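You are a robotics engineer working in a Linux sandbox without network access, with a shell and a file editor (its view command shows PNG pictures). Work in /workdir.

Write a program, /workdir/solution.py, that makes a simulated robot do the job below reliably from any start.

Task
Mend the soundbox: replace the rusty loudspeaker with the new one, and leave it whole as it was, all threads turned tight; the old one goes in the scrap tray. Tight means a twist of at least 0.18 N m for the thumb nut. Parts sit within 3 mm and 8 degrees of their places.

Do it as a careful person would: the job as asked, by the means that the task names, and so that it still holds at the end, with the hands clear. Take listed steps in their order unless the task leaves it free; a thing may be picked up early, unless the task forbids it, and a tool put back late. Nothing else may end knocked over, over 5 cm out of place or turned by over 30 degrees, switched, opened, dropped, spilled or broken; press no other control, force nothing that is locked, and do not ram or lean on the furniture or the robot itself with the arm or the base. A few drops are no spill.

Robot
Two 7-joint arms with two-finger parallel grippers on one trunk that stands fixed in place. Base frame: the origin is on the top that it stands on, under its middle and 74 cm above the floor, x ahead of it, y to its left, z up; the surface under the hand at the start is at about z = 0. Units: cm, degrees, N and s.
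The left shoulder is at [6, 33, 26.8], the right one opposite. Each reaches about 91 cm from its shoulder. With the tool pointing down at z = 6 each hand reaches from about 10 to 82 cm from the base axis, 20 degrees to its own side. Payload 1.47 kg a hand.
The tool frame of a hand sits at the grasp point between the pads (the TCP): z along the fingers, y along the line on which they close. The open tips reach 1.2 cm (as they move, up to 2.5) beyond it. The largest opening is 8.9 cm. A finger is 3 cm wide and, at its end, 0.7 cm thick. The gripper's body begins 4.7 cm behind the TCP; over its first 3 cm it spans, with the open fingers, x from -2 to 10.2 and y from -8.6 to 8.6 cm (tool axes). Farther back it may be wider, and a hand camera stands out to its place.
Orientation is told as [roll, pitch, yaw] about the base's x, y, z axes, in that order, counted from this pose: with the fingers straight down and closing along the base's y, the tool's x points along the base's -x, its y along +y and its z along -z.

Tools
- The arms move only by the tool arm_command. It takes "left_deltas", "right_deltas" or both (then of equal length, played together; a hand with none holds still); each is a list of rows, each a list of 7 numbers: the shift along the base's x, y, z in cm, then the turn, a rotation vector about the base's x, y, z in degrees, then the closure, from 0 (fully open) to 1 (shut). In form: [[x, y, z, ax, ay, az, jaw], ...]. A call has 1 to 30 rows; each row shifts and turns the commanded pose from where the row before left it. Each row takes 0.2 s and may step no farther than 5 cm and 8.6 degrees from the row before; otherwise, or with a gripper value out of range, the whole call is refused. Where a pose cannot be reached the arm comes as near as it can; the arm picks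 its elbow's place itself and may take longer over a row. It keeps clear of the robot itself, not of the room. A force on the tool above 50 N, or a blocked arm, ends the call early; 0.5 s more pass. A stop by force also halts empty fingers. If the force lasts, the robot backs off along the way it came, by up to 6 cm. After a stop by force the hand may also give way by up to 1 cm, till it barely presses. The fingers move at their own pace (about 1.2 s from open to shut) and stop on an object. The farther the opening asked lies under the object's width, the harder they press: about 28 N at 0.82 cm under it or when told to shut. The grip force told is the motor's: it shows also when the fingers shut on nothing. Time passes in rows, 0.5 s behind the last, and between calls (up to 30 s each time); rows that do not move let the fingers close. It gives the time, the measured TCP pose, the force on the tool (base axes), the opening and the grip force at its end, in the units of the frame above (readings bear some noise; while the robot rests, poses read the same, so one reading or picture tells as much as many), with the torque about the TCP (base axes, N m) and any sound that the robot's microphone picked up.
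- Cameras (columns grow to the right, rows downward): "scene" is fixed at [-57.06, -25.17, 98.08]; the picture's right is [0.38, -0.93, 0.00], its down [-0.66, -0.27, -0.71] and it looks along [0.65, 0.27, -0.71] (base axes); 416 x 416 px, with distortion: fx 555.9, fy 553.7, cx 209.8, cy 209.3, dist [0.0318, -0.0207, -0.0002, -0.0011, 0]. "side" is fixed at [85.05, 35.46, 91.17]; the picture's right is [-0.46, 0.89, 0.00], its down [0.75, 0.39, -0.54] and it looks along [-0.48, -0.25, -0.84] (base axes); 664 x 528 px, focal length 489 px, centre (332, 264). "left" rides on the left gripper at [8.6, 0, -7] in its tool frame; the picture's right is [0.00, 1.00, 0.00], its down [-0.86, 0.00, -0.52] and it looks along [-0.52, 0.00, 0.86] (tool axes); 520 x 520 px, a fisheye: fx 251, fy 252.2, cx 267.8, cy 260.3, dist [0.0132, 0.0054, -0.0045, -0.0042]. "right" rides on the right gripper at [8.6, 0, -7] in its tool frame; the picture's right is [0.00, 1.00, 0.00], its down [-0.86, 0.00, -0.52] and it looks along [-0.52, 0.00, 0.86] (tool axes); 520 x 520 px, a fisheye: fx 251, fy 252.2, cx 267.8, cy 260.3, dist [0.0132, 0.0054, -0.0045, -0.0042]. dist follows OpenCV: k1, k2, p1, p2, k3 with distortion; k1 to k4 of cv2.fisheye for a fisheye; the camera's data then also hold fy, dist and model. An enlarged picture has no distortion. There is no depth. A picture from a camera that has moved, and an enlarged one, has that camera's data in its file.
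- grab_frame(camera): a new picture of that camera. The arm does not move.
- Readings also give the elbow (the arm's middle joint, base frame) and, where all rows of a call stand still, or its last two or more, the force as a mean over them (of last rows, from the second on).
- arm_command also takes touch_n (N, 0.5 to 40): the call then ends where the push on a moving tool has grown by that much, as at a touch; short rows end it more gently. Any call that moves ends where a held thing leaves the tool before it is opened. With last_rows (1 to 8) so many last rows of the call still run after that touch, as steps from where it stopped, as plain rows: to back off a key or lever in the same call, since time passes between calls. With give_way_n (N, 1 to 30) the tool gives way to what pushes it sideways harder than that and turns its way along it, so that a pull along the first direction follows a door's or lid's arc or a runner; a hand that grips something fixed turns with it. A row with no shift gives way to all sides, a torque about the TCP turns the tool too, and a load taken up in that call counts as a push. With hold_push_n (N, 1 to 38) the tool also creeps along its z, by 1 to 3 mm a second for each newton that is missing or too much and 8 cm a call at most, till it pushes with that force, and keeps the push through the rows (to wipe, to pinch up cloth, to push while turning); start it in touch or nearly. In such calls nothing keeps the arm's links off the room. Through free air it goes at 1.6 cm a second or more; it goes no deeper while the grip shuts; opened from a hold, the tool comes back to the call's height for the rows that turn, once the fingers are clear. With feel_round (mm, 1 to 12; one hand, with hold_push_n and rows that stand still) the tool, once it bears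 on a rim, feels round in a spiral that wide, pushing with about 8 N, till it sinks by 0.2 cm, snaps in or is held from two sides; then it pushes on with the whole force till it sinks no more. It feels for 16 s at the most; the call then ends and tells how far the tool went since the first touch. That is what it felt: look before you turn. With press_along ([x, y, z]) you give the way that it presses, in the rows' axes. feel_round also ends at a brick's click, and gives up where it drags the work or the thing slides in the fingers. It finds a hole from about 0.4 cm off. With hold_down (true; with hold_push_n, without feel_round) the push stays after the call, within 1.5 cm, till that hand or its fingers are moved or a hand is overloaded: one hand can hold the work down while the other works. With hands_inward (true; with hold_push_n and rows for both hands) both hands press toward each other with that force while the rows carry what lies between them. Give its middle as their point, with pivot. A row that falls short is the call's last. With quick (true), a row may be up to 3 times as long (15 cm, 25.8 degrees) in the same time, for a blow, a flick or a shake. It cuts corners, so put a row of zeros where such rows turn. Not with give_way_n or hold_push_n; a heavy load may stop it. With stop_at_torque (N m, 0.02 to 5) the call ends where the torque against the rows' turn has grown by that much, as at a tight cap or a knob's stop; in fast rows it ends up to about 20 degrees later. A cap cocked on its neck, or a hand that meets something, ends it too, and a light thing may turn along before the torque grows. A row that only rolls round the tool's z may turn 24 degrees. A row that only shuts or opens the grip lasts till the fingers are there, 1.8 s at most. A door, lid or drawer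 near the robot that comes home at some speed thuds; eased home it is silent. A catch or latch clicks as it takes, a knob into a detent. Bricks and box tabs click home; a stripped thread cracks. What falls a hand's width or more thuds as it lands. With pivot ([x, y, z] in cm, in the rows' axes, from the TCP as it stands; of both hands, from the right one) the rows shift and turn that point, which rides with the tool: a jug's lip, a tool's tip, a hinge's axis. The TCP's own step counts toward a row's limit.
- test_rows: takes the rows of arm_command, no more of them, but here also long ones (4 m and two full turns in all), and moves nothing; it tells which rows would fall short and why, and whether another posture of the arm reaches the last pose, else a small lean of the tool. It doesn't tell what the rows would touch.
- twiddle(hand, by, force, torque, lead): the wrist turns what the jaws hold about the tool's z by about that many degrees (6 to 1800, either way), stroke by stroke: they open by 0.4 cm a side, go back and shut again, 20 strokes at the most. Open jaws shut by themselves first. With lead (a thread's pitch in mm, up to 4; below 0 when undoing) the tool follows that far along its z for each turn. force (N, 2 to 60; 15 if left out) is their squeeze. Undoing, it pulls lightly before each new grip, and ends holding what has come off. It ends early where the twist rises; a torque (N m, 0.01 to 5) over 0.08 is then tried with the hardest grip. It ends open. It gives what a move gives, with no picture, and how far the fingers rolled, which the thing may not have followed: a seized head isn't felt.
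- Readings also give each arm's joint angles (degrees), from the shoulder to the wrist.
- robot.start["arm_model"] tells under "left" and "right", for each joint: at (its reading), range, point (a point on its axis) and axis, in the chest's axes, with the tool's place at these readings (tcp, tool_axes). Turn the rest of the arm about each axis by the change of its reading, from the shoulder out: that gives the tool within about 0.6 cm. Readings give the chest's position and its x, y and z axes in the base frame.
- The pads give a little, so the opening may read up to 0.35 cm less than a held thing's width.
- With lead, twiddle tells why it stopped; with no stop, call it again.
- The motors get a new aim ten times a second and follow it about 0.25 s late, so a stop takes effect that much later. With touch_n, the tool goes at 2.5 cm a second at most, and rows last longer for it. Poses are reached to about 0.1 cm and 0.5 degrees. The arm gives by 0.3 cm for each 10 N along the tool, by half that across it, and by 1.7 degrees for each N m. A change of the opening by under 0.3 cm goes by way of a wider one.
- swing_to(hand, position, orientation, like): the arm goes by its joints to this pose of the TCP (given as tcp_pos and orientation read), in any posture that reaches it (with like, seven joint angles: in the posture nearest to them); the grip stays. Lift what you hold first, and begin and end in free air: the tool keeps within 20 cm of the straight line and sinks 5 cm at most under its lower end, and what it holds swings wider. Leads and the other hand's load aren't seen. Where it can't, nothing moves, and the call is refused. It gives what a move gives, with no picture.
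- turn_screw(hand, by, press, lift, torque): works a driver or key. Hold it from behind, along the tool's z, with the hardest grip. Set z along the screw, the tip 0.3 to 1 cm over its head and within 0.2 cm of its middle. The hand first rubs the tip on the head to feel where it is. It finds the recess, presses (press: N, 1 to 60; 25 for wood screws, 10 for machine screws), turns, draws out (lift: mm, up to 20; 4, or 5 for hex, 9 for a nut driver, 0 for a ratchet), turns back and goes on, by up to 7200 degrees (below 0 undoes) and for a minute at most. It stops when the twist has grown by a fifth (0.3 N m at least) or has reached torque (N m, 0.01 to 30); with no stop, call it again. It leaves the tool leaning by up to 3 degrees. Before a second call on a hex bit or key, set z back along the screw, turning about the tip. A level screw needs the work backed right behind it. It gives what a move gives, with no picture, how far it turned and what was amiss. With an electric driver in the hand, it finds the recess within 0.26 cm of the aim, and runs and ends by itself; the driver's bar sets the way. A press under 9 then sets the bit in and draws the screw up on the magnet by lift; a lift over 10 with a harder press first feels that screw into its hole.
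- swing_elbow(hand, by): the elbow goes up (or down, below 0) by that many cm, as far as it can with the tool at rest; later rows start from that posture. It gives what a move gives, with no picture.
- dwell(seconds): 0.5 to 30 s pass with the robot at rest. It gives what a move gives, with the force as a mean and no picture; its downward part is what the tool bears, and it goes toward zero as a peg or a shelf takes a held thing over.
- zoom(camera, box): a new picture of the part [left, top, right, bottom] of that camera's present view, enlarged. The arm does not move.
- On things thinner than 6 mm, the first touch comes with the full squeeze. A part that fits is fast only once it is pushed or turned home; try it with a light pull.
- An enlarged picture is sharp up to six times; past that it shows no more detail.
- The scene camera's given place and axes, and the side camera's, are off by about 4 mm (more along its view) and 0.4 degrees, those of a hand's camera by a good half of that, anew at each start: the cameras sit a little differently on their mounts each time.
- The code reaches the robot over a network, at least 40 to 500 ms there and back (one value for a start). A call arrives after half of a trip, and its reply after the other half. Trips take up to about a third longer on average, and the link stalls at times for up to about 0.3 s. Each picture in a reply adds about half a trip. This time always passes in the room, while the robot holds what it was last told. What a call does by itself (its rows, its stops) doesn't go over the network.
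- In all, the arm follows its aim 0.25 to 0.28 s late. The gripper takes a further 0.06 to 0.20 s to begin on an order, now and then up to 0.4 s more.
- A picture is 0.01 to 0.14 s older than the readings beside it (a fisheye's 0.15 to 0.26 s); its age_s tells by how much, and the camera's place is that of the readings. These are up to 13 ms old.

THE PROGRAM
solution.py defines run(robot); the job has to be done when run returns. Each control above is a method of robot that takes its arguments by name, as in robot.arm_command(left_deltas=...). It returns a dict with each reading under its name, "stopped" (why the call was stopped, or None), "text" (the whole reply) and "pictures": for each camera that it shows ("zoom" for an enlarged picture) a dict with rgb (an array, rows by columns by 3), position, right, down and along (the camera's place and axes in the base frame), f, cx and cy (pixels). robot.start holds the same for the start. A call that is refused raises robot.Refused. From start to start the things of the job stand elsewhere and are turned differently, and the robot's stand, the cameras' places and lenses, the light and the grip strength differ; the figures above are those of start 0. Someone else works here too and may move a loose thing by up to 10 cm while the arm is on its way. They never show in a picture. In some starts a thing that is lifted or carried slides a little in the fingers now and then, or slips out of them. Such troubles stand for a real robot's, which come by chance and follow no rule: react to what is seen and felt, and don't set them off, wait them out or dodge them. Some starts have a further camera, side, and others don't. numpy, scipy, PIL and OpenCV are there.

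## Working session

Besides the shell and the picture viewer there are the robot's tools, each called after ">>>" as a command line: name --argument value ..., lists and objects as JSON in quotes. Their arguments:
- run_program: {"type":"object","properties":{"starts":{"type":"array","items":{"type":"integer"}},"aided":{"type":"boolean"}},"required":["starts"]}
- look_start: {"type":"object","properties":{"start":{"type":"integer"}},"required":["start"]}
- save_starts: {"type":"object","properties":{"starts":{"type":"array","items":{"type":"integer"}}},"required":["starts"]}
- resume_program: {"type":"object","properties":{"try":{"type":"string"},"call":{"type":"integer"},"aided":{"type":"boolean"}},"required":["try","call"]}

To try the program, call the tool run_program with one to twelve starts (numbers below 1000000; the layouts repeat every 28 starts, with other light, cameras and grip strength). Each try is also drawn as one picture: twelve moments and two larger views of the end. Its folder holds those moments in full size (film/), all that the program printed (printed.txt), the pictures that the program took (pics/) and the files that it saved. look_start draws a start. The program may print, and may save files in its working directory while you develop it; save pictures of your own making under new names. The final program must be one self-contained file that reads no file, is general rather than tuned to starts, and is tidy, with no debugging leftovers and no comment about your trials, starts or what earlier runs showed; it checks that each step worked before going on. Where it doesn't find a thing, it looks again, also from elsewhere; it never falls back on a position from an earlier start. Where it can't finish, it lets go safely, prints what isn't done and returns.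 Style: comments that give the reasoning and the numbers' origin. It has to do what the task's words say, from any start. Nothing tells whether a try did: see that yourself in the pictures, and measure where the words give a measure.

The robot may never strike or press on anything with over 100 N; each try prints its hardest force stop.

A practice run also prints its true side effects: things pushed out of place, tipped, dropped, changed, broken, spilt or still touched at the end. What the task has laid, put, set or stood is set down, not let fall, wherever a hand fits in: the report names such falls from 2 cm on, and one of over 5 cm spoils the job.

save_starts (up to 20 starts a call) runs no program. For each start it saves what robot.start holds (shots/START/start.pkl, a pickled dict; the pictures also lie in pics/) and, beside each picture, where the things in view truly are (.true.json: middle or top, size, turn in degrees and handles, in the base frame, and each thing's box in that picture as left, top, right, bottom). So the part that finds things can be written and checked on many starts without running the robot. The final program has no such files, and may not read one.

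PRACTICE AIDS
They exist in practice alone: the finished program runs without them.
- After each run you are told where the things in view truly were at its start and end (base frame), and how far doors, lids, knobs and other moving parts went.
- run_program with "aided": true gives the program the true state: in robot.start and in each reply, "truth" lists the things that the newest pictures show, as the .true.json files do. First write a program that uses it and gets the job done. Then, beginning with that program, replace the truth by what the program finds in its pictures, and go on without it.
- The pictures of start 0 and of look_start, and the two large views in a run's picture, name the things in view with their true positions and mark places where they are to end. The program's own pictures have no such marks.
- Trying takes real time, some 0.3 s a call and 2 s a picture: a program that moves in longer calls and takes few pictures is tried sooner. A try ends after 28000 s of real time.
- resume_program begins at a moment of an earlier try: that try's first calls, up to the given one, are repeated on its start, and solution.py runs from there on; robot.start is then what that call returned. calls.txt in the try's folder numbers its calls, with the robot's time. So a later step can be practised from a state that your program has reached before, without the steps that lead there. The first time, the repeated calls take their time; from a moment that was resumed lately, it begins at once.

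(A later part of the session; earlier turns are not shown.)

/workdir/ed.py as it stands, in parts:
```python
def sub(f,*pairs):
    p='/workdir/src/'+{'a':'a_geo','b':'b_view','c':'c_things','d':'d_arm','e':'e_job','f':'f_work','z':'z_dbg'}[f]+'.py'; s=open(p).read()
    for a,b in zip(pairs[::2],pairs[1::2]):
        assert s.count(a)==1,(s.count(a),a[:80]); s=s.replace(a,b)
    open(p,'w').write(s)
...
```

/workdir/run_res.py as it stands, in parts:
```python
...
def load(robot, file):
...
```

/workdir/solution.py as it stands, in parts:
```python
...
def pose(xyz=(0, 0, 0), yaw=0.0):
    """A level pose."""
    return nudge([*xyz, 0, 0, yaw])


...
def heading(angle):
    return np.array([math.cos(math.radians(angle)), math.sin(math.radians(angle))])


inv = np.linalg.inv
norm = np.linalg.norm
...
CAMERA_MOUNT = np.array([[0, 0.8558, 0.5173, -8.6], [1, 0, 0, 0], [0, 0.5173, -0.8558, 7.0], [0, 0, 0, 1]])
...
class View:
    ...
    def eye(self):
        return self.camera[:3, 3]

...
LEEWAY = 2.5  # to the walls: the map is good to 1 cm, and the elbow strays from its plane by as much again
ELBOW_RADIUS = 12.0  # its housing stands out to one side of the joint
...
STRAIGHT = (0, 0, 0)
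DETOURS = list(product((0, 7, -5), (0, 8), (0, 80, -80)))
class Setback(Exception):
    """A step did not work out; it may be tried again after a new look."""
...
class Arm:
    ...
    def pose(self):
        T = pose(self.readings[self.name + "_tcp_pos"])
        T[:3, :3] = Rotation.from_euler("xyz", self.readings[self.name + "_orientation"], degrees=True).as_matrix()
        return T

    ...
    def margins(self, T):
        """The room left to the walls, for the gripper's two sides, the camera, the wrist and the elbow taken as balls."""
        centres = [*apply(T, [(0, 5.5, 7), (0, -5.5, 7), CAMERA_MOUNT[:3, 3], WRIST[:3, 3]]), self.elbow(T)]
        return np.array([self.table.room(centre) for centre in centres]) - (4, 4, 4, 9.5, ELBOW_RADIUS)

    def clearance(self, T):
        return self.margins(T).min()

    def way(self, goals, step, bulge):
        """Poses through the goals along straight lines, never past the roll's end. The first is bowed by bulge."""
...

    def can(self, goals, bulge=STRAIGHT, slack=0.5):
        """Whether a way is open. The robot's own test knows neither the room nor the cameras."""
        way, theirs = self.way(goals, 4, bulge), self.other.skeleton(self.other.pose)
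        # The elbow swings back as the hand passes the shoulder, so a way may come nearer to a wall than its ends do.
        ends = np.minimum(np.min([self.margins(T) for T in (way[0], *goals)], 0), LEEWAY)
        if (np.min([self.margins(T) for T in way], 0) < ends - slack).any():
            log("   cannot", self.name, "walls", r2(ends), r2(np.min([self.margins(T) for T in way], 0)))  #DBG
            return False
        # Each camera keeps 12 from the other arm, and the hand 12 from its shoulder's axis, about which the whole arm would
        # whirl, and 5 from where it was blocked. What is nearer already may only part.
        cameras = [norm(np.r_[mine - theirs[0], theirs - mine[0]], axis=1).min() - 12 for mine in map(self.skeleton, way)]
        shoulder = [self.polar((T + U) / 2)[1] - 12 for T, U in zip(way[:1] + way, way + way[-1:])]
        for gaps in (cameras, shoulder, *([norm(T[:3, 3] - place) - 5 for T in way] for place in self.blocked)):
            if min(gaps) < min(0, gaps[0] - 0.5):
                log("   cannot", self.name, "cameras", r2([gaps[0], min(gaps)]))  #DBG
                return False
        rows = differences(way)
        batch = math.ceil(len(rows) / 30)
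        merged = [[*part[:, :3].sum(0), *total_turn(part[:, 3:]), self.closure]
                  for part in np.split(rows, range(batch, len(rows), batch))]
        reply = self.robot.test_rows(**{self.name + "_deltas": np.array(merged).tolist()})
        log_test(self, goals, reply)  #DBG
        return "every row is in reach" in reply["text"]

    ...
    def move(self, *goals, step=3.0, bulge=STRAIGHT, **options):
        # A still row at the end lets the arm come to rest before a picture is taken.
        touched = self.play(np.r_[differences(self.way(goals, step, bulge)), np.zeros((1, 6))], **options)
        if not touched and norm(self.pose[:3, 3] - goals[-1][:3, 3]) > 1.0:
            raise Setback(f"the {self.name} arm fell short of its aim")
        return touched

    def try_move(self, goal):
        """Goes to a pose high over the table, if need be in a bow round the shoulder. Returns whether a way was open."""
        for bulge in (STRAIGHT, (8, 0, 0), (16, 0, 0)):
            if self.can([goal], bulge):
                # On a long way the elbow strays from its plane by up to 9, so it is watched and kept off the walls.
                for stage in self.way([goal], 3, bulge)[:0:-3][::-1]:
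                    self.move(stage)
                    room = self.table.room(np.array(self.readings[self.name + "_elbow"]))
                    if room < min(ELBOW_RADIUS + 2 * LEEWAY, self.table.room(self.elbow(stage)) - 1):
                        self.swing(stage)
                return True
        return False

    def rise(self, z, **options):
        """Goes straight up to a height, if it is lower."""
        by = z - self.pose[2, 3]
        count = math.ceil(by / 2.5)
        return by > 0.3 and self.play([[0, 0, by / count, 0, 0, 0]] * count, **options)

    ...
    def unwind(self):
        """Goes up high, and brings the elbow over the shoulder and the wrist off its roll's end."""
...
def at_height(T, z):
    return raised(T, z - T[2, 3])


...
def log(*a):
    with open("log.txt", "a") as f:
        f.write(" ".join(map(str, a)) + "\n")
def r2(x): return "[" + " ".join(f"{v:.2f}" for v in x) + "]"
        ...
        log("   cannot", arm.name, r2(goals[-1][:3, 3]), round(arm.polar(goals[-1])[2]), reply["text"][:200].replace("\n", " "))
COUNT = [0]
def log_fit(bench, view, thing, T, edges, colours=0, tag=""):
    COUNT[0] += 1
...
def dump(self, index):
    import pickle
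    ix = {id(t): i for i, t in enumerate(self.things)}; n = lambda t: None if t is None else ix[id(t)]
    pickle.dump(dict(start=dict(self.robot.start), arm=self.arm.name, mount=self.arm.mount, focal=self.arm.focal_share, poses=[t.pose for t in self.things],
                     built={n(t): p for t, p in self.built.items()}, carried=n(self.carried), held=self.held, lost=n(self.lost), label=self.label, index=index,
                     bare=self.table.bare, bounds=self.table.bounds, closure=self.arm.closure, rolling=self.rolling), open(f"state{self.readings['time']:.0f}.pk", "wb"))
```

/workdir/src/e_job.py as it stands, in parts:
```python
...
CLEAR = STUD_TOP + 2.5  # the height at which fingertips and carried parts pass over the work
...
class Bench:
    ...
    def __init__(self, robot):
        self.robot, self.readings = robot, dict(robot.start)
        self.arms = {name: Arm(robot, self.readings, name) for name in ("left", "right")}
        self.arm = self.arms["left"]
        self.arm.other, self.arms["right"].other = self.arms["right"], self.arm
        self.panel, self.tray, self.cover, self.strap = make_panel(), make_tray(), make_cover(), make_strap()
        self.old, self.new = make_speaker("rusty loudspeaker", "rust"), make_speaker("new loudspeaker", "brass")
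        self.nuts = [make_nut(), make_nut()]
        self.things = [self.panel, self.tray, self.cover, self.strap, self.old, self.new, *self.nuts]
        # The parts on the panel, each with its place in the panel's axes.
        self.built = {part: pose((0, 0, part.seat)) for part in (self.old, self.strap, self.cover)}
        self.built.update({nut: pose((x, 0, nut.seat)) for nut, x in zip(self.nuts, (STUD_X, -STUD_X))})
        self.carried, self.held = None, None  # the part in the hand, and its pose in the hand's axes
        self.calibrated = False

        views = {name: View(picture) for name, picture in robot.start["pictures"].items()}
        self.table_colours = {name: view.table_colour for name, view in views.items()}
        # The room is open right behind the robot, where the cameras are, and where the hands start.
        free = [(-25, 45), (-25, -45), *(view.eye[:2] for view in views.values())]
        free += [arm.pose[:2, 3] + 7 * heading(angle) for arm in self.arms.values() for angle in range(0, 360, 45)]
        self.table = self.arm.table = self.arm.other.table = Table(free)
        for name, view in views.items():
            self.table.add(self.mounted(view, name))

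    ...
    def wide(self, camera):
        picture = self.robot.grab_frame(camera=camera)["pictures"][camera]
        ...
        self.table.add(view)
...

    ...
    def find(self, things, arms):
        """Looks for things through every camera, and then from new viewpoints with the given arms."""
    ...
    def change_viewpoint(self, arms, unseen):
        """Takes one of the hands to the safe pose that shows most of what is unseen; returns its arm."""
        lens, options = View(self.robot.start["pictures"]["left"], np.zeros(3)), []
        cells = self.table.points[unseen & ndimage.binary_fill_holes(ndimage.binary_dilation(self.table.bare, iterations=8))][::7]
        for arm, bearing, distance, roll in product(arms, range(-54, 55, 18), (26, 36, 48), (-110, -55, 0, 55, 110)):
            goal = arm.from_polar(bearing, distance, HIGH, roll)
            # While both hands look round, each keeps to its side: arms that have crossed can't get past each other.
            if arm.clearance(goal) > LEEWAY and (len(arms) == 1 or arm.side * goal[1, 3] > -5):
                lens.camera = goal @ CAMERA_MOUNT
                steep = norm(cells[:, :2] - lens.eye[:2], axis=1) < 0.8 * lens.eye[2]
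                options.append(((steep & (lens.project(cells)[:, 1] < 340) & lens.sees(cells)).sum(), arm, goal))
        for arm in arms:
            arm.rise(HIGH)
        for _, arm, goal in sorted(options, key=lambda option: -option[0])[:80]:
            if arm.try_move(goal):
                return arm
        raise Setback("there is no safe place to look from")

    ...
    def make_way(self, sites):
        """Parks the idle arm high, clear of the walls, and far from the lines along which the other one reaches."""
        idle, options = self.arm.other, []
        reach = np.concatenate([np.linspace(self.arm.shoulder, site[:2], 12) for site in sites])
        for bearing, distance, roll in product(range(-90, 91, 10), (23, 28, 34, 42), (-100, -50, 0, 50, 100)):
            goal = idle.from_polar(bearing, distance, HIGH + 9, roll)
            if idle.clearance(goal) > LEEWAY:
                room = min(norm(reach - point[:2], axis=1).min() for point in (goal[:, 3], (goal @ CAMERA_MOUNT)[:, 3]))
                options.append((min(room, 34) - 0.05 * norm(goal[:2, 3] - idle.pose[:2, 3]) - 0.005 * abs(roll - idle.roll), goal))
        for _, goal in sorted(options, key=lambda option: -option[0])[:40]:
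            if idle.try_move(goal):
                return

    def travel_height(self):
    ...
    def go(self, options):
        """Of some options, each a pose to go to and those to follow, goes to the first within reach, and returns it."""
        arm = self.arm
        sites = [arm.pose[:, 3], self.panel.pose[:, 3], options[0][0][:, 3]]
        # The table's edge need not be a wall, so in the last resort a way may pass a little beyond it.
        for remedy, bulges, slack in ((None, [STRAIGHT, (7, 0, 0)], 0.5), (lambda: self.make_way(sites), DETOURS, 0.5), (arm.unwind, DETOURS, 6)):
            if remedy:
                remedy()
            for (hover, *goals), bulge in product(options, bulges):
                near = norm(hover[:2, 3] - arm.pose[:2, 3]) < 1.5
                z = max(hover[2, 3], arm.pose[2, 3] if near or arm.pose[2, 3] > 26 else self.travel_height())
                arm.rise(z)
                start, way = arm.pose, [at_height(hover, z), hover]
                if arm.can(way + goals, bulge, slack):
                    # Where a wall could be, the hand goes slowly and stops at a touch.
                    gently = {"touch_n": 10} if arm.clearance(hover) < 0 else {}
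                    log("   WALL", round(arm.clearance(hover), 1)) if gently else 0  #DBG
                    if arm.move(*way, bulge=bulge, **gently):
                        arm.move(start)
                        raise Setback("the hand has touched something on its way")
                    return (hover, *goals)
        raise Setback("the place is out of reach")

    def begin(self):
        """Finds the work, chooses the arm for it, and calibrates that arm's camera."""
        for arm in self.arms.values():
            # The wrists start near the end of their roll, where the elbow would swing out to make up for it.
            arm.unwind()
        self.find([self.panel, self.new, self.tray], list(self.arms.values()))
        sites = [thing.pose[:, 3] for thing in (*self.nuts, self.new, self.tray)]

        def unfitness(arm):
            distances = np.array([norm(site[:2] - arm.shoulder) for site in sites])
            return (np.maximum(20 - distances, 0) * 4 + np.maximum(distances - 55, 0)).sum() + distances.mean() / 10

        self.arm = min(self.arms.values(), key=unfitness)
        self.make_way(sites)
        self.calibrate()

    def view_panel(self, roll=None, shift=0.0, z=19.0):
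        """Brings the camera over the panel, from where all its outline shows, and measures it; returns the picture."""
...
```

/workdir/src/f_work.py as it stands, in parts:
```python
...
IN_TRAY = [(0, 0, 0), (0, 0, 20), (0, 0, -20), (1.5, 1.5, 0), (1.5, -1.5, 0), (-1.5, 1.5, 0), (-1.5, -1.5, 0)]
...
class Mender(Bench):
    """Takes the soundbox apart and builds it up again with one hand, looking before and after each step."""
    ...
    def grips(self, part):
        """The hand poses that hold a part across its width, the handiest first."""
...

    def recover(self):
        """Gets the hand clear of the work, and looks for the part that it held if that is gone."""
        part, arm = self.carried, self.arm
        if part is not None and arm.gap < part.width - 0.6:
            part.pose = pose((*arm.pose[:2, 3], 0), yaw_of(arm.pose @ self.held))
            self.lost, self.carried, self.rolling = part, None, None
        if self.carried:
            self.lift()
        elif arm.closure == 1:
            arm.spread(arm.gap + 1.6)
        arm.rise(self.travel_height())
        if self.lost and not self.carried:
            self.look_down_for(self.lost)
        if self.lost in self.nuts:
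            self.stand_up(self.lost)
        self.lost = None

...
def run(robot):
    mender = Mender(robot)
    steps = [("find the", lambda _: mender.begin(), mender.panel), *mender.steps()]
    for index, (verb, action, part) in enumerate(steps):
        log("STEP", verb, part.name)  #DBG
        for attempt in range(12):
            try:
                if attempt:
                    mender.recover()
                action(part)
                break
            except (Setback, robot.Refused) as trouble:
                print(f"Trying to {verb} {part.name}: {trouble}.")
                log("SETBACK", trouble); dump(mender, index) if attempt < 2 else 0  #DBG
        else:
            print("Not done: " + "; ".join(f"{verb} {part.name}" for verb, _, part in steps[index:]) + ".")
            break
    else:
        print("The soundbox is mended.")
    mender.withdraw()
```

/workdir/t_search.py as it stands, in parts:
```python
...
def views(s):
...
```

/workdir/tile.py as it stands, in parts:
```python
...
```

```bash
cd /workdir && echo 216; grep walls /tmp/c216.txt | sed -n '1p;2p;3p;30p;60p;100p;150p;200p;240p' | cut -c1-140; grep cameras /tmp/c216.txt | sed -n '1p;10p;30p'; grep -v "walls\|cameras" /tmp/c216.txt | sed 's/row [0-9, ]* (/(/' | cut -c1-200 | sed -n '1p;2p;20p;60p;100p;170p'; echo 177; grep -v "walls\|cameras" /tmp/c177.txt | sed 's/row [0-9, ]* (/(/' | cut -c1-200 | sed -n '1p;2p;20p;60p;100p;170p;400p;700p'; grep "left cameras" /tmp/c177.txt | sed -n '1p;10p;30p;100p;200p'; grep "right" /tmp/c177.txt | cut -c1-120| sed -n '1p;5p;10p;20p;27p'; grep " r " runs/059_start177/log.txt | grep -v cannot | cut -c1-120 | sed 's/F \[[^]]*\]//' | head -30
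```

```text
216
   cannot right walls [2.50 2.50 2.50 2.50 2.50] [26.26 15.49 19.71 12.62 -6.58]
   cannot right walls [2.50 2.50 2.50 2.50 2.50] [26.26 15.49 18.81 12.62 -2.73]
   cannot right walls [2.50 2.50 2.50 2.50 2.50] [26.19 15.43 19.65 12.55 -6.57]
   cannot right walls [2.50 2.50 2.50 2.50 2.50] [26.26 15.49 19.71 12.62 -5.50]
   cannot right walls [2.50 2.50 2.50 2.50 2.50] [26.19 15.43 19.65 12.55 -6.85]
   cannot right walls [2.50 2.50 2.50 2.50 2.50] [15.49 25.33 21.58 12.62 -5.77]
   cannot right walls [2.50 2.50 2.50 2.50 2.50] [26.27 15.51 19.73 12.63 -6.91]
   cannot right walls [2.50 2.50 2.50 2.50 2.50] [15.41 25.33 21.55 12.54 -8.19]
   cannot right walls [2.50 2.50 2.50 2.50 2.50] [26.96 16.11 20.24 13.64 -7.44]
   cannot right cameras [38.98 -2.33]
   cannot right cameras [38.98 -1.84]
   cannot right cameras [38.98 -0.94]
   cannot right [15.03 20.48 4.69] -73 right hand would fall short: (row 18: the arm would meet the other arm; short by 3.4 cm and 1.0 degrees; another posture of the arm reaches the last pose)
   cannot right [15.03 20.48 4.69] -73 right hand would fall short: (row 15: the arm would meet the other arm; short by 3.7 cm and 12.0 degrees; another posture of the arm reaches the last pose)
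   cannot right [15.02 20.54 5.08] -73 right hand would fall short: (row 9: the arm would meet the other arm; short by 0.5 cm and 0.0 degrees; another posture of the arm reaches the last pose)
   cannot right [14.44 20.40 4.68] -73 right hand would fall short: (row 15: the arm would meet the other arm; short by 1.8 cm and 5.0 degrees; another posture of the arm reaches the last pose)
   cannot right [14.42 20.46 5.07] -73 right hand would fall short: (row 10: the arm would meet the other arm; short by 7.5 cm and 2.0 degrees; another posture of the arm reaches the last pose)
   cannot right [14.35 20.43 4.96] -70 right hand would fall short: (row 10: the arm would meet the other arm; short by 0.4 cm and 1.0 degrees; no clear posture reaches the last pose from here; it doe
177
   cannot left [13.92 -10.81 4.74] -49 left hand would fall short: (row 6: joint 1 at its end (1 is at the shoulder); short by 2.1 cm and 0.0 degrees; another posture of the arm reaches the last pose)
   cannot left [13.92 -10.81 4.74] -49 left hand would fall short: (row 8: joint 1 at its end (1 is at the shoulder); short by 2.1 cm and 0.0 degrees; another posture of the arm reaches the last pose)
   cannot left [13.93 -10.81 4.74] -69 left hand would fall short: (row 3: joint 1 at its end (1 is at the shoulder); short by 1.0 cm and 1.0 degrees; another posture of the arm reaches the last pose)
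   cannot left [13.92 -10.81 4.74] -49 left hand would fall short: (row 26: joint 1 at its end (1 is at the shoulder); short by 2.0 cm and 0.0 degrees; another posture of the arm reaches the last pose
   cannot left [13.91 -10.82 4.74] -29 left hand would fall short: (row 25: joint 1 at its end (1 is at the shoulder); short by 2.0 cm and 0.0 degrees; another posture of the arm reaches the last pose
   cannot left [11.81 -11.03 4.74] -47 left hand would fall short: (row 10: joint 1 at its end (1 is at the shoulder); short by 3.1 cm and 0.0 degrees; another posture of the arm reaches the last pose
   cannot left [16.04 -10.64 4.74] 128 left hand would fall short: (row 4: joint 1 at its end (1 is at the shoulder); short by 0.5 cm and 7.0 degrees; another posture of the arm reaches the last pose)
   cannot left [13.92 -10.86 4.74] 111 left hand would fall short: (row 8: the arm would meet the other arm; short by 1.2 cm and 10.0 degrees; another posture of the arm reaches the last pose)
   cannot left cameras [6.54 -0.07]
   cannot left cameras [6.54 -0.30]
   cannot left cameras [6.54 -0.18]
   cannot left cameras [5.61 -0.18]
   cannot left cameras [5.61 -1.31]
   cannot right walls [2.50 2.50 2.50 2.50 2.50] [11.78 19.56 21.76 10.17 -0.02]
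   cannot right cameras [6.54 -5.98]
   cannot right walls [2.50 2.50 2.50 2.50 2.50] [17.10 14.25 7.37 10.17 -0.02]
   cannot right cameras [6.54 -5.65]
   cannot right cameras [6.54 -5.22]
5 r arm 6  [45.41 8.56 39.00] [0.1, 0.0, 0.1]  gap 8.9 e 0 j 5 -132  
6 r swi 0  [47.47 10.70 39.03] [0.2, 0.0, -13.4]  gap 8.9 e 0 j 3 -119  
12 r arm 4  [39.14 10.34 40.72] [0.1, -0.1, -11.5]  gap 8.9 e 0 j 6 -115  
13 r arm 4  [30.83 10.00 42.75] [0.1, -0.1, -8.1]  gap 8.9 e 0 j 10 -111  
15 r arm 4  [22.70 9.66 44.42] [0.1, 0.2, -3.1]  gap 8.9 e 0 j 14 -108  
16 r arm 4  [14.33 9.42 46.12] [-0.3, -0.1, 3.1]  gap 8.9 e 1 j 19 -105  
18 r arm 4  [5.95 9.00 48.03] [0.1, -0.1, 9.8]  gap 8.9 e 1 j 25 -101  
984 r arm 2  [5.97 9.02 48.02] [0.2, -0.1, 9.7]  gap 8.9 e 1 j 25 -101  
1085 r arm 2  [5.99 8.97 47.93] [-0.4, -0.1, 10.2]  gap 8.9 e 1 j 25 -102  
1162 r arm 2  [6.05 8.99 48.07] [0.1, 0.4, 10.2]  gap 8.9 e 1 j 25 -102  
1241 r arm 2  [6.04 9.00 47.94] [0.2, -0.1, 10.2]  gap 8.9 e 1 j 25 -102  
1320 r arm 2  [5.95 8.96 48.05] [0.1, -0.1, 9.7]  gap 8.9 e 1 j 25 -101  
1400 r arm 2  [5.94 9.06 48.01] [0.1, -0.1, 9.7]  gap 8.9 e 1 j 25 -101  
1479 r arm 2  [6.05 9.01 48.01] [-0.4, -0.1, 10.2]  gap 8.9 e 1 j 25 -102  
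1558 r arm 2  [5.98 8.96 48.01] [0.1, 0.4, 10.2]  gap 8.9 e 1 j 25 -102  
1639 r arm 2  [6.10 8.99 48.02] [0.2, -0.1, 10.2]  gap 8.9 e 1 j 25 -102  
1721 r arm 2  [5.96 9.07 47.88] [0.1, -0.1, 9.7]  gap 8.9 e 1 j 25 -101  
1800 r arm 2  [6.02 8.97 48.00] [-0.3, -0.1, 10.1]  gap 8.9 e 1 j 25 -102  
1880 r arm 2  [5.99 8.96 48.00] [0.2, -0.1, 9.7]  gap 8.9 e 1 j 25 -101  
```

```bash
cd /workdir && python3 tile.py /tmp/t.png 2 520 $(ls runs/059_start216/film/*.png | sed -n '7p;12p') $(ls runs/059_start177/film/*.png | sed -n '7p;12p'); ls runs/059_start216/film | head -20; diff -r keep/src_050 keep/src_059 | grep -c '^[<>]'
```

```text
00_0s.png
01_36s.png
02_72s.png
03_131s.png
04_193s.png
05_286s.png
06_359s.png
07_511s.png
08_718s.png
09_929s.png
10_1030s.png
11_1181s.png
193
```

View /tmp/t.png

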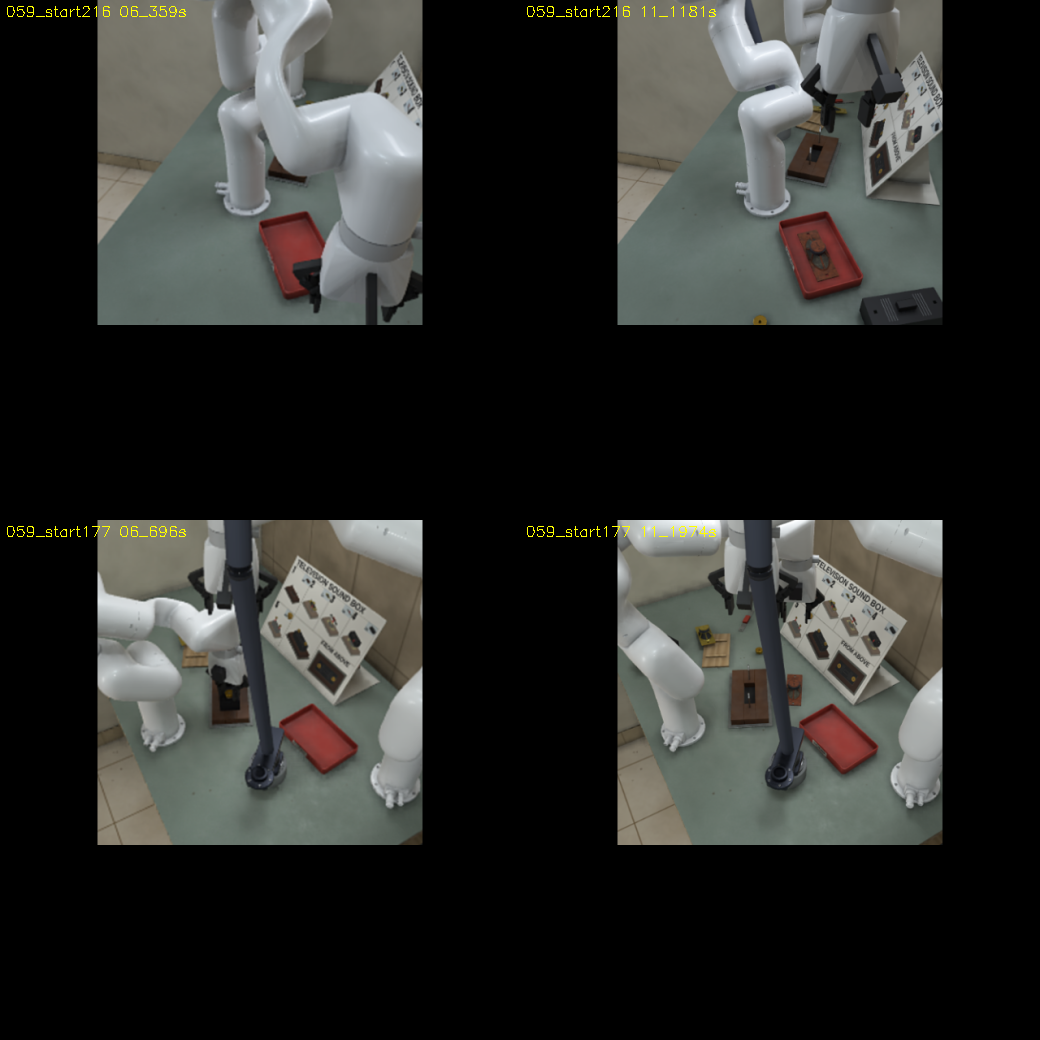

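```bash
cd /workdir && sed -n '/def make_way/,/def travel_height/p' keep/src_050/e_job.py; head -30 runs/059_start216/log.txt | cut -c1-130 | sed 's/F \[[^]]*\]//' | grep -v "fit "; cat > /tmp/maps.py <<'EOF'
import pickle,numpy as np,cv2
ims=[]
for f in ('runs/059_start216/state894.pk','runs/059_start177/state1042.pk'):
    s=pickle.load(open(f,'rb'))
    x,y=np.meshgrid(np.arange(-45.,100),np.arange(-90.,90),indexing='ij')
    room=-(np.dstack([x,y])@s['bounds'][:,:2].T+s['bounds'][:,2]).max(2)
    im=np.zeros(x.shape+(3,),'u1'); im[room>0]=(90,60,60); im[15:][s['bare']]=(0,160,0)
    im=cv2.resize(im,None,fx=3,fy=3,interpolation=0)
    P=lambda p:(int((p[1]+90)*3),int((p[0]+45)*3))
    for p in ((6,33),(6,-33)): cv2.circle(im,P(p),36,(255,255,0),1); print(p, room[p[0]+45,p[1]+90].round(1))
    for n,p in s['start']['pictures'].items(): cv2.circle(im,P(p['position']),4,(0,0,255),-1); print(n,np.round(p['position']))
    ims.append(im[::-1,::-1])
cv2.imwrite('/tmp/t.png',np.hstack(ims))
EOF
python3 /tmp/maps.py
```

```text
    def make_way(self, sites):
        """Parks the idle arm high, clear of the walls, and far from the lines along which the other one reaches."""
        idle, options = self.arm.other, []
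        reach = np.concatenate([np.linspace(self.arm.shoulder, site[:2], 12) for site in sites])
        for bearing, distance, roll in product(range(-90, 91, 10), (23, 28, 34, 42), (-100, -50, 0, 50, 100)):
            goal = idle.from_polar(bearing, distance, HIGH + 9, roll)
            if idle.clearance(goal, self.table) > 1:
                room = min(norm(reach - point[:2], axis=1).min() for point in (goal[:, 3], (goal @ CAMERA_MOUNT)[:, 3]))
                options.append((min(room, 34) - 0.05 * norm(goal[:2, 3] - idle.pose[:2, 3]) - 0.005 * abs(roll - idle.roll), goal))
        for _, goal in sorted(options, key=lambda option: -option[0])[:20]:
            if idle.can([goal]):
                idle.move(goal)
                return

    def travel_height(self):
STEP find the panel
2 l arm 3  [46.14 -2.91 39.05] [0.0, 0.0, 0.0]  gap 8.88 e 2 j 18 -135  
3 l swi 0  [43.88 -0.93 39.04] [0.1, 0.0, 18.3]  gap 8.88 e 0 j 2 -120  
4 r arm 5  [39.44 -42.14 39.08] [0.0, 0.0, -0.1]  gap 8.87 e 9 j 30 149  
6 r swi 0  [36.51 -41.38 39.06] [0.1, 0.0, 44.9]  gap 8.87 e 1 j 3 118  
10 l arm 3  [43.23 -0.13 40.13] [0.0, -0.1, 32.5]  gap 8.88 e 0 j 1 -106  
12 l arm 4  [42.17 1.03 41.70] [0.0, -0.1, 53.8]  gap 8.88 e 0 j 1 -85  
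13 l arm 4  [41.07 2.63 43.11] [-0.2, -0.1, 75.9]  gap 8.88 e 0 j 0 -63  
15 l arm 4  [40.26 3.34 45.05] [0.1, 0.1, 96.8]  gap 8.88 e 0 j 0 -42  
16 l arm 4  [39.22 4.86 46.27] [0.0, 0.2, 118.4]  gap 8.88 e 0 j 1 -21  
18 l arm 4  [38.03 5.93 48.04] [-0.3, -0.3, 140.0]  gap 8.88 e 0 j 2 0  
   cannot right walls [2.50 2.50 2.50 2.50 2.50] [19.31 11.57 21.56 9.90 1.56]
22 r arm 21  [11.66 -10.30 28.95] [0.0, -0.2, 160.6]  gap 8.87 e 18 j 27 66  
25 r arm 7  [11.84 -10.39 15.94] [-0.2, 0.1, 161.4]  gap 8.87 e 17 j 38 64  
28 r arm 10  [14.27 -17.41 16.27] [-0.2, 0.0, -143.4]  gap 8.87 e 8 j 15 12  
31 r arm 10  [11.77 -16.26 15.95] [-0.1, 0.2, -83.6]  gap 8.87 e 2 j 6 -30  
33 r arm 2  [11.84 -16.33 18.91] [-0.1, 0.3, -83.7]  gap 8.87 e 2 j 4 -30  
36 r arm 10  [18.78 -13.90 18.98] [0.2, 0.0, -28.8]  gap 8.87 e -8 j -16 -82  
calibration [-0.01 0.03 -0.22 0.03 0.23 0.29] -0.0003 [0.17 0.05 -0.14 -0.01 -0.01 0.04] 0.44
STEP take off the thumb nut
39 r arm 11  [15.21 -15.74 19.03] [0.2, -0.2, -94.2]  gap 8.87 e 1 j 2 -26  
(6, 33) 14.6
(6, -33) 33.2
scene [ 26. -95.  64.]
right [ 31. -42.  34.]
left [38. -3. 40.]
side [-42.  32.  63.]
(6, 33) 29.1
(6, -33) 12.7
scene [-62. -15.  99.]
right [37.  9. 33.]
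left [30. 51. 38.]
side [25. 87. 77.]
```

View /tmp/t.png

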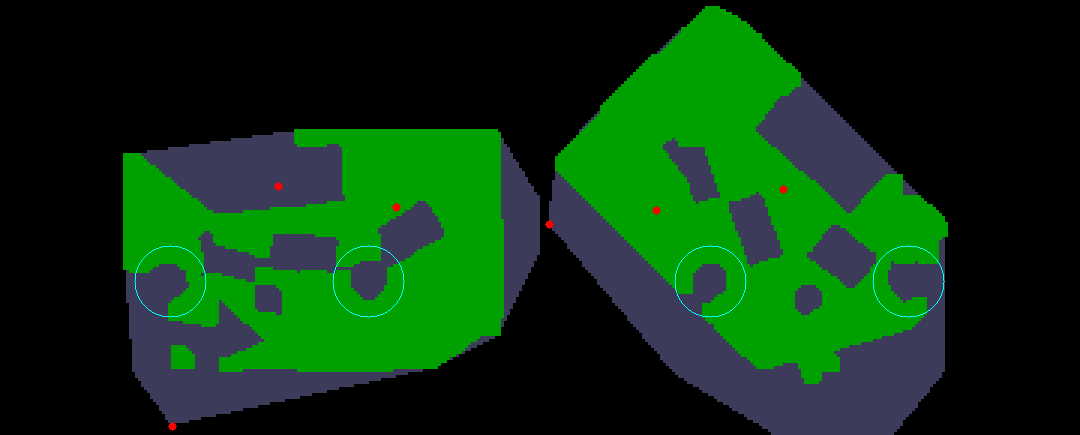

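```bash
cd /workdir && cat > /tmp/e4.py <<'EOF'
import sys; sys.path.insert(0,'/workdir')
from ed import *
sub('d', '''    def can(self, goals, bulge=STRAIGHT, slack=0.5):
        """Whether a way is open. The robot's own test knows neither the room nor the cameras."""
''', '''    def can(self, goals, bulge=STRAIGHT, venture=False):
        """Whether a way is open; a venture may leave the room known to be free. The robot's own test knows neither
        the room nor the cameras."""
''',
'''        ends = np.minimum(np.min([self.margins(T) for T in (way[0], *goals)], 0), LEEWAY)
        if (np.min([self.margins(T) for T in way], 0) < ends - slack).any():
''', '''        ends = np.minimum(np.min([self.margins(T) for T in (way[0], *goals)], 0), 1)
        if not venture and (np.min([self.margins(T) for T in way], 0) < ends - 0.5).any():
''',
'''    def try_move(self, goal):
''', '''    def creep(self, *goals, bulge=STRAIGHT):
        """Goes where a wall could be: slowly, and back again at a touch."""
        start = self.pose
        log("   WALL", round(self.clearance(goals[-1]), 1))  #DBG
        if self.move(*goals, bulge=bulge, touch_n=10):
            self.blocked.append(self.pose[:3, 3])
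            self.move(start)
            raise Setback("the hand has touched something on its way")

    def try_move(self, goal, venture=False):
''',
'''            if self.can([goal], bulge):
''', '''            if self.can([goal], bulge, venture):
''',
'''                    self.move(stage)
''', '''                    (self.creep if venture else self.move)(stage)
''')
sub('e', '''        # The room is open right behind the robot, where the cameras are, and where the hands start.
        free = [(-25, 45), (-25, -45), *(view.eye[:2] for view in views.values())]
        free += [arm.pose[:2, 3] + 7 * heading(angle) for arm in self.arms.values() for angle in range(0, 360, 45)]
''', '''        # The room is open right behind the robot, where the cameras are, where the hands start, and for an elbow over
        # each shoulder.
        free = [*product((-25,), (45, -45)), *product((-40,), (38, -38)), *(view.eye[:2] for view in views.values())]
        for arm, angle in product(self.arms.values(), range(0, 360, 30)):
            free += [arm.pose[:2, 3] + 7 * heading(angle), arm.shoulder + (ELBOW_RADIUS + LEEWAY) * heading(angle)]
''',
'''        self.calibrated = False
''', '''        self.calibrated = False
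        self.poor_parkings = []  # where the idle hand was when the other one could not get to its aim
''',
'''            if idle.clearance(goal) > LEEWAY:
                room = min(norm(reach - point[:2], axis=1).min() for point in (goal[:, 3], (goal @ CAMERA_MOUNT)[:, 3]))
                options.append((min(room, 34) - 0.05 * norm(goal[:2, 3] - idle.pose[:2, 3]) - 0.005 * abs(roll - idle.roll), goal))
        for _, goal in sorted(options, key=lambda option: -option[0])[:40]:
            if idle.try_move(goal):
                return
''', '''            if (clearance := idle.clearance(goal)) > 0.5:
                room = min(norm(reach - point[:2], axis=1).min() for point in (goal[:, 3], (goal @ CAMERA_MOUNT)[:, 3]))
                cost = 0.05 * norm(goal[:2, 3] - idle.pose[:2, 3]) + 0.005 * abs(roll - idle.roll) + max(0, LEEWAY - clearance)
                cost += sum(max(0, 15 - norm(goal[:2, 3] - place)) for place in self.poor_parkings)
                options.append((cost - min(room, 34), goal))
        options.sort(key=lambda option: option[0])
        # A good place is worth a venture on the way there.
        for first in (0, 15):
            for venture, (_, goal) in product((False, True), options[first:first + 15]):
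                if idle.try_move(goal, venture):
                    log("   PARKED", r2(goal[:3, 3]), round(_, 1), round(options[0][0], 1), len(options), venture)  #DBG
                    return
''',
'''        # The table's edge need not be a wall, so in the last resort a way may pass a little beyond it.
        for remedy, bulges, slack in ((None, [STRAIGHT, (7, 0, 0)], 0.5), (lambda: self.make_way(sites), DETOURS, 0.5), (arm.unwind, DETOURS, 6)):
            if remedy:
''', '''        # The table's edge need not be a wall, so in the last resort a way may pass beyond it.
        plans = [(None, [STRAIGHT, (7, 0, 0)], False), (lambda: self.make_way(sites), DETOURS, False), (arm.unwind, DETOURS, True)]
        for remedy, bulges, venture in plans:
            if remedy:
                log("   REMEDY", venture)  #DBG
''',
'''                start, way = arm.pose, [at_height(hover, z), hover]
                if arm.can(way + goals, bulge, slack):
                    # Where a wall could be, the hand goes slowly and stops at a touch.
                    gently = {"touch_n": 10} if arm.clearance(hover) < 0 else {}
                    log("   WALL", round(arm.clearance(hover), 1)) if gently else 0  #DBG
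                    if arm.move(*way, bulge=bulge, **gently):
                        arm.move(start)
                        raise Setback("the hand has touched something on its way")
                    return (hover, *goals)
''', '''                way = [at_height(hover, z), hover]
                if arm.can(way + goals, bulge, venture):
                    (arm.creep if venture or arm.clearance(hover) < 0 else arm.move)(*way, bulge=bulge)
                    return (hover, *goals)
        self.poor_parkings.append(arm.other.pose[:2, 3])
''',
'''            arm.unwind()
        self.find([self.panel, self.new, self.tray]''', '''            arm.unwind()
            self.wide(arm.name)
        self.find([self.panel, self.new, self.tray]''',
'''        for _, arm, goal in sorted(options, key=lambda option: -option[0])[:80]:
            if arm.try_move(goal):
''', '''        for venture, (_, arm, goal) in product((False, True), sorted(options, key=lambda option: -option[0])[:60]):
            if arm.try_move(goal, venture):
''')
sub('f', '''        for attempt in range(12):
            try:
                if attempt:
                    mender.recover()
                action(part)
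                break
            except (Setback, robot.Refused) as trouble:
                print(f"Trying to {verb} {part.name}: {trouble}.")
                log("SETBACK", trouble); dump(mender, index) if attempt < 2 else 0  #DBG
        else:
            print(''', '''        if not mender.persist(verb, action, part):
            print(''',
'''    def recover(self):
''', '''    def persist(self, verb, action, part):
        """Tries a step till it works, unless one trouble keeps coming back. Returns whether it worked."""
        troubles = []
        while len(troubles) < 12 and troubles[-5:] != troubles[-1:] * 5 or not troubles:
            try:
                if troubles:
                    self.recover()
                action(part)
                return True
            except (Setback, self.robot.Refused) as trouble:
                print(f"Trying to {verb} {part.name}: {trouble}.")
                troubles.append(str(trouble))
                log("SETBACK", trouble); dump(self, STEP[0]) if len(troubles) < 3 else 0  #DBG
        return False

    def recover(self):
''', '''        log("STEP", verb, part.name)  #DBG
''', '''        log("STEP", verb, part.name); STEP[0] = index  #DBG
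''')
sub('f', '''        while len(troubles) < 12 and troubles[-5:] != troubles[-1:] * 5 or not troubles:
''', '''        while len(troubles) < 12 and not (troubles and troubles[-5:].count(troubles[-1]) == 5):
''')
sub('z', 'COUNT = [0]\n', 'COUNT = [0]; STEP = [0]\n')
EOF
python3 /tmp/e4.py && sed -i 's/free = \[\*product((-25,), (45, -45)), \*product((-40,), (38, -38)), /free = [(-25, 45), (-25, -45), (-40, 38), (-40, -38), /' src/e_job.py && cat > run_dry.py <<'EOF'
# ---- practice only: the first step, then a dry tour of the job's sites
def run(robot):
    b = Mender(robot)
    b.calibrate = lambda: b.view_panel()
    try:
        b.begin()
        def visit(part):
            b.go([(g @ pose((0, 0, 7 if part in b.built else 10)), g) for g in b.grips(part)])
        visit(b.nuts[0]); visit(b.nuts[1]); visit(b.cover)
        held = inv(pose((0, 0, b.old.grip)))
        targets = [b.tray.pose @ pose((x, y, 0.4), turn + skew) for turn in (0, 180) for x, y, skew in IN_TRAY]
        hands = sorted([T @ inv(held) for T in targets], key=b.awkwardness)
        b.go([(at_height(hand @ pose((x, 0, 0)), 16.8), hand) for hand in hands for x in (6, 0)])
        b.go([(at_height(hand, 15.8), hand) for hand in hands])
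        b.arm.rise(CLEAR + 10)
        visit(b.new)
        b.view_panel()
    except (Setback, robot.Refused) as e:
        print("SETBACK", e)
EOF
python3 build.py run_dry.py && python3 -m pyflakes solution.py; tail -22 src/f_work.py
```

```text
1752 lines
        """Lays down what is still in the hand, and lifts the hand away from the work."""
        try:
            if self.rolling:
                self.tip_out(self.carried)
            elif self.carried:
                self.put_aside(self.carried)
        except (Setback, self.robot.Refused) as trouble:
            print(f"The hand could not be emptied: {trouble}.")
        self.arm.rise(30)


def run(robot):
    mender = Mender(robot)
    steps = [("find the", lambda _: mender.begin(), mender.panel), *mender.steps()]
    for index, (verb, action, part) in enumerate(steps):
        log("STEP", verb, part.name); STEP[0] = index  #DBG
        if not mender.persist(verb, action, part):
            print("Not done: " + "; ".join(f"{verb} {part.name}" for verb, _, part in steps[index:]) + ".")
            break
    else:
        print("The soundbox is mended.")
    mender.withdraw()
python3.13: No module named pyflakes
```

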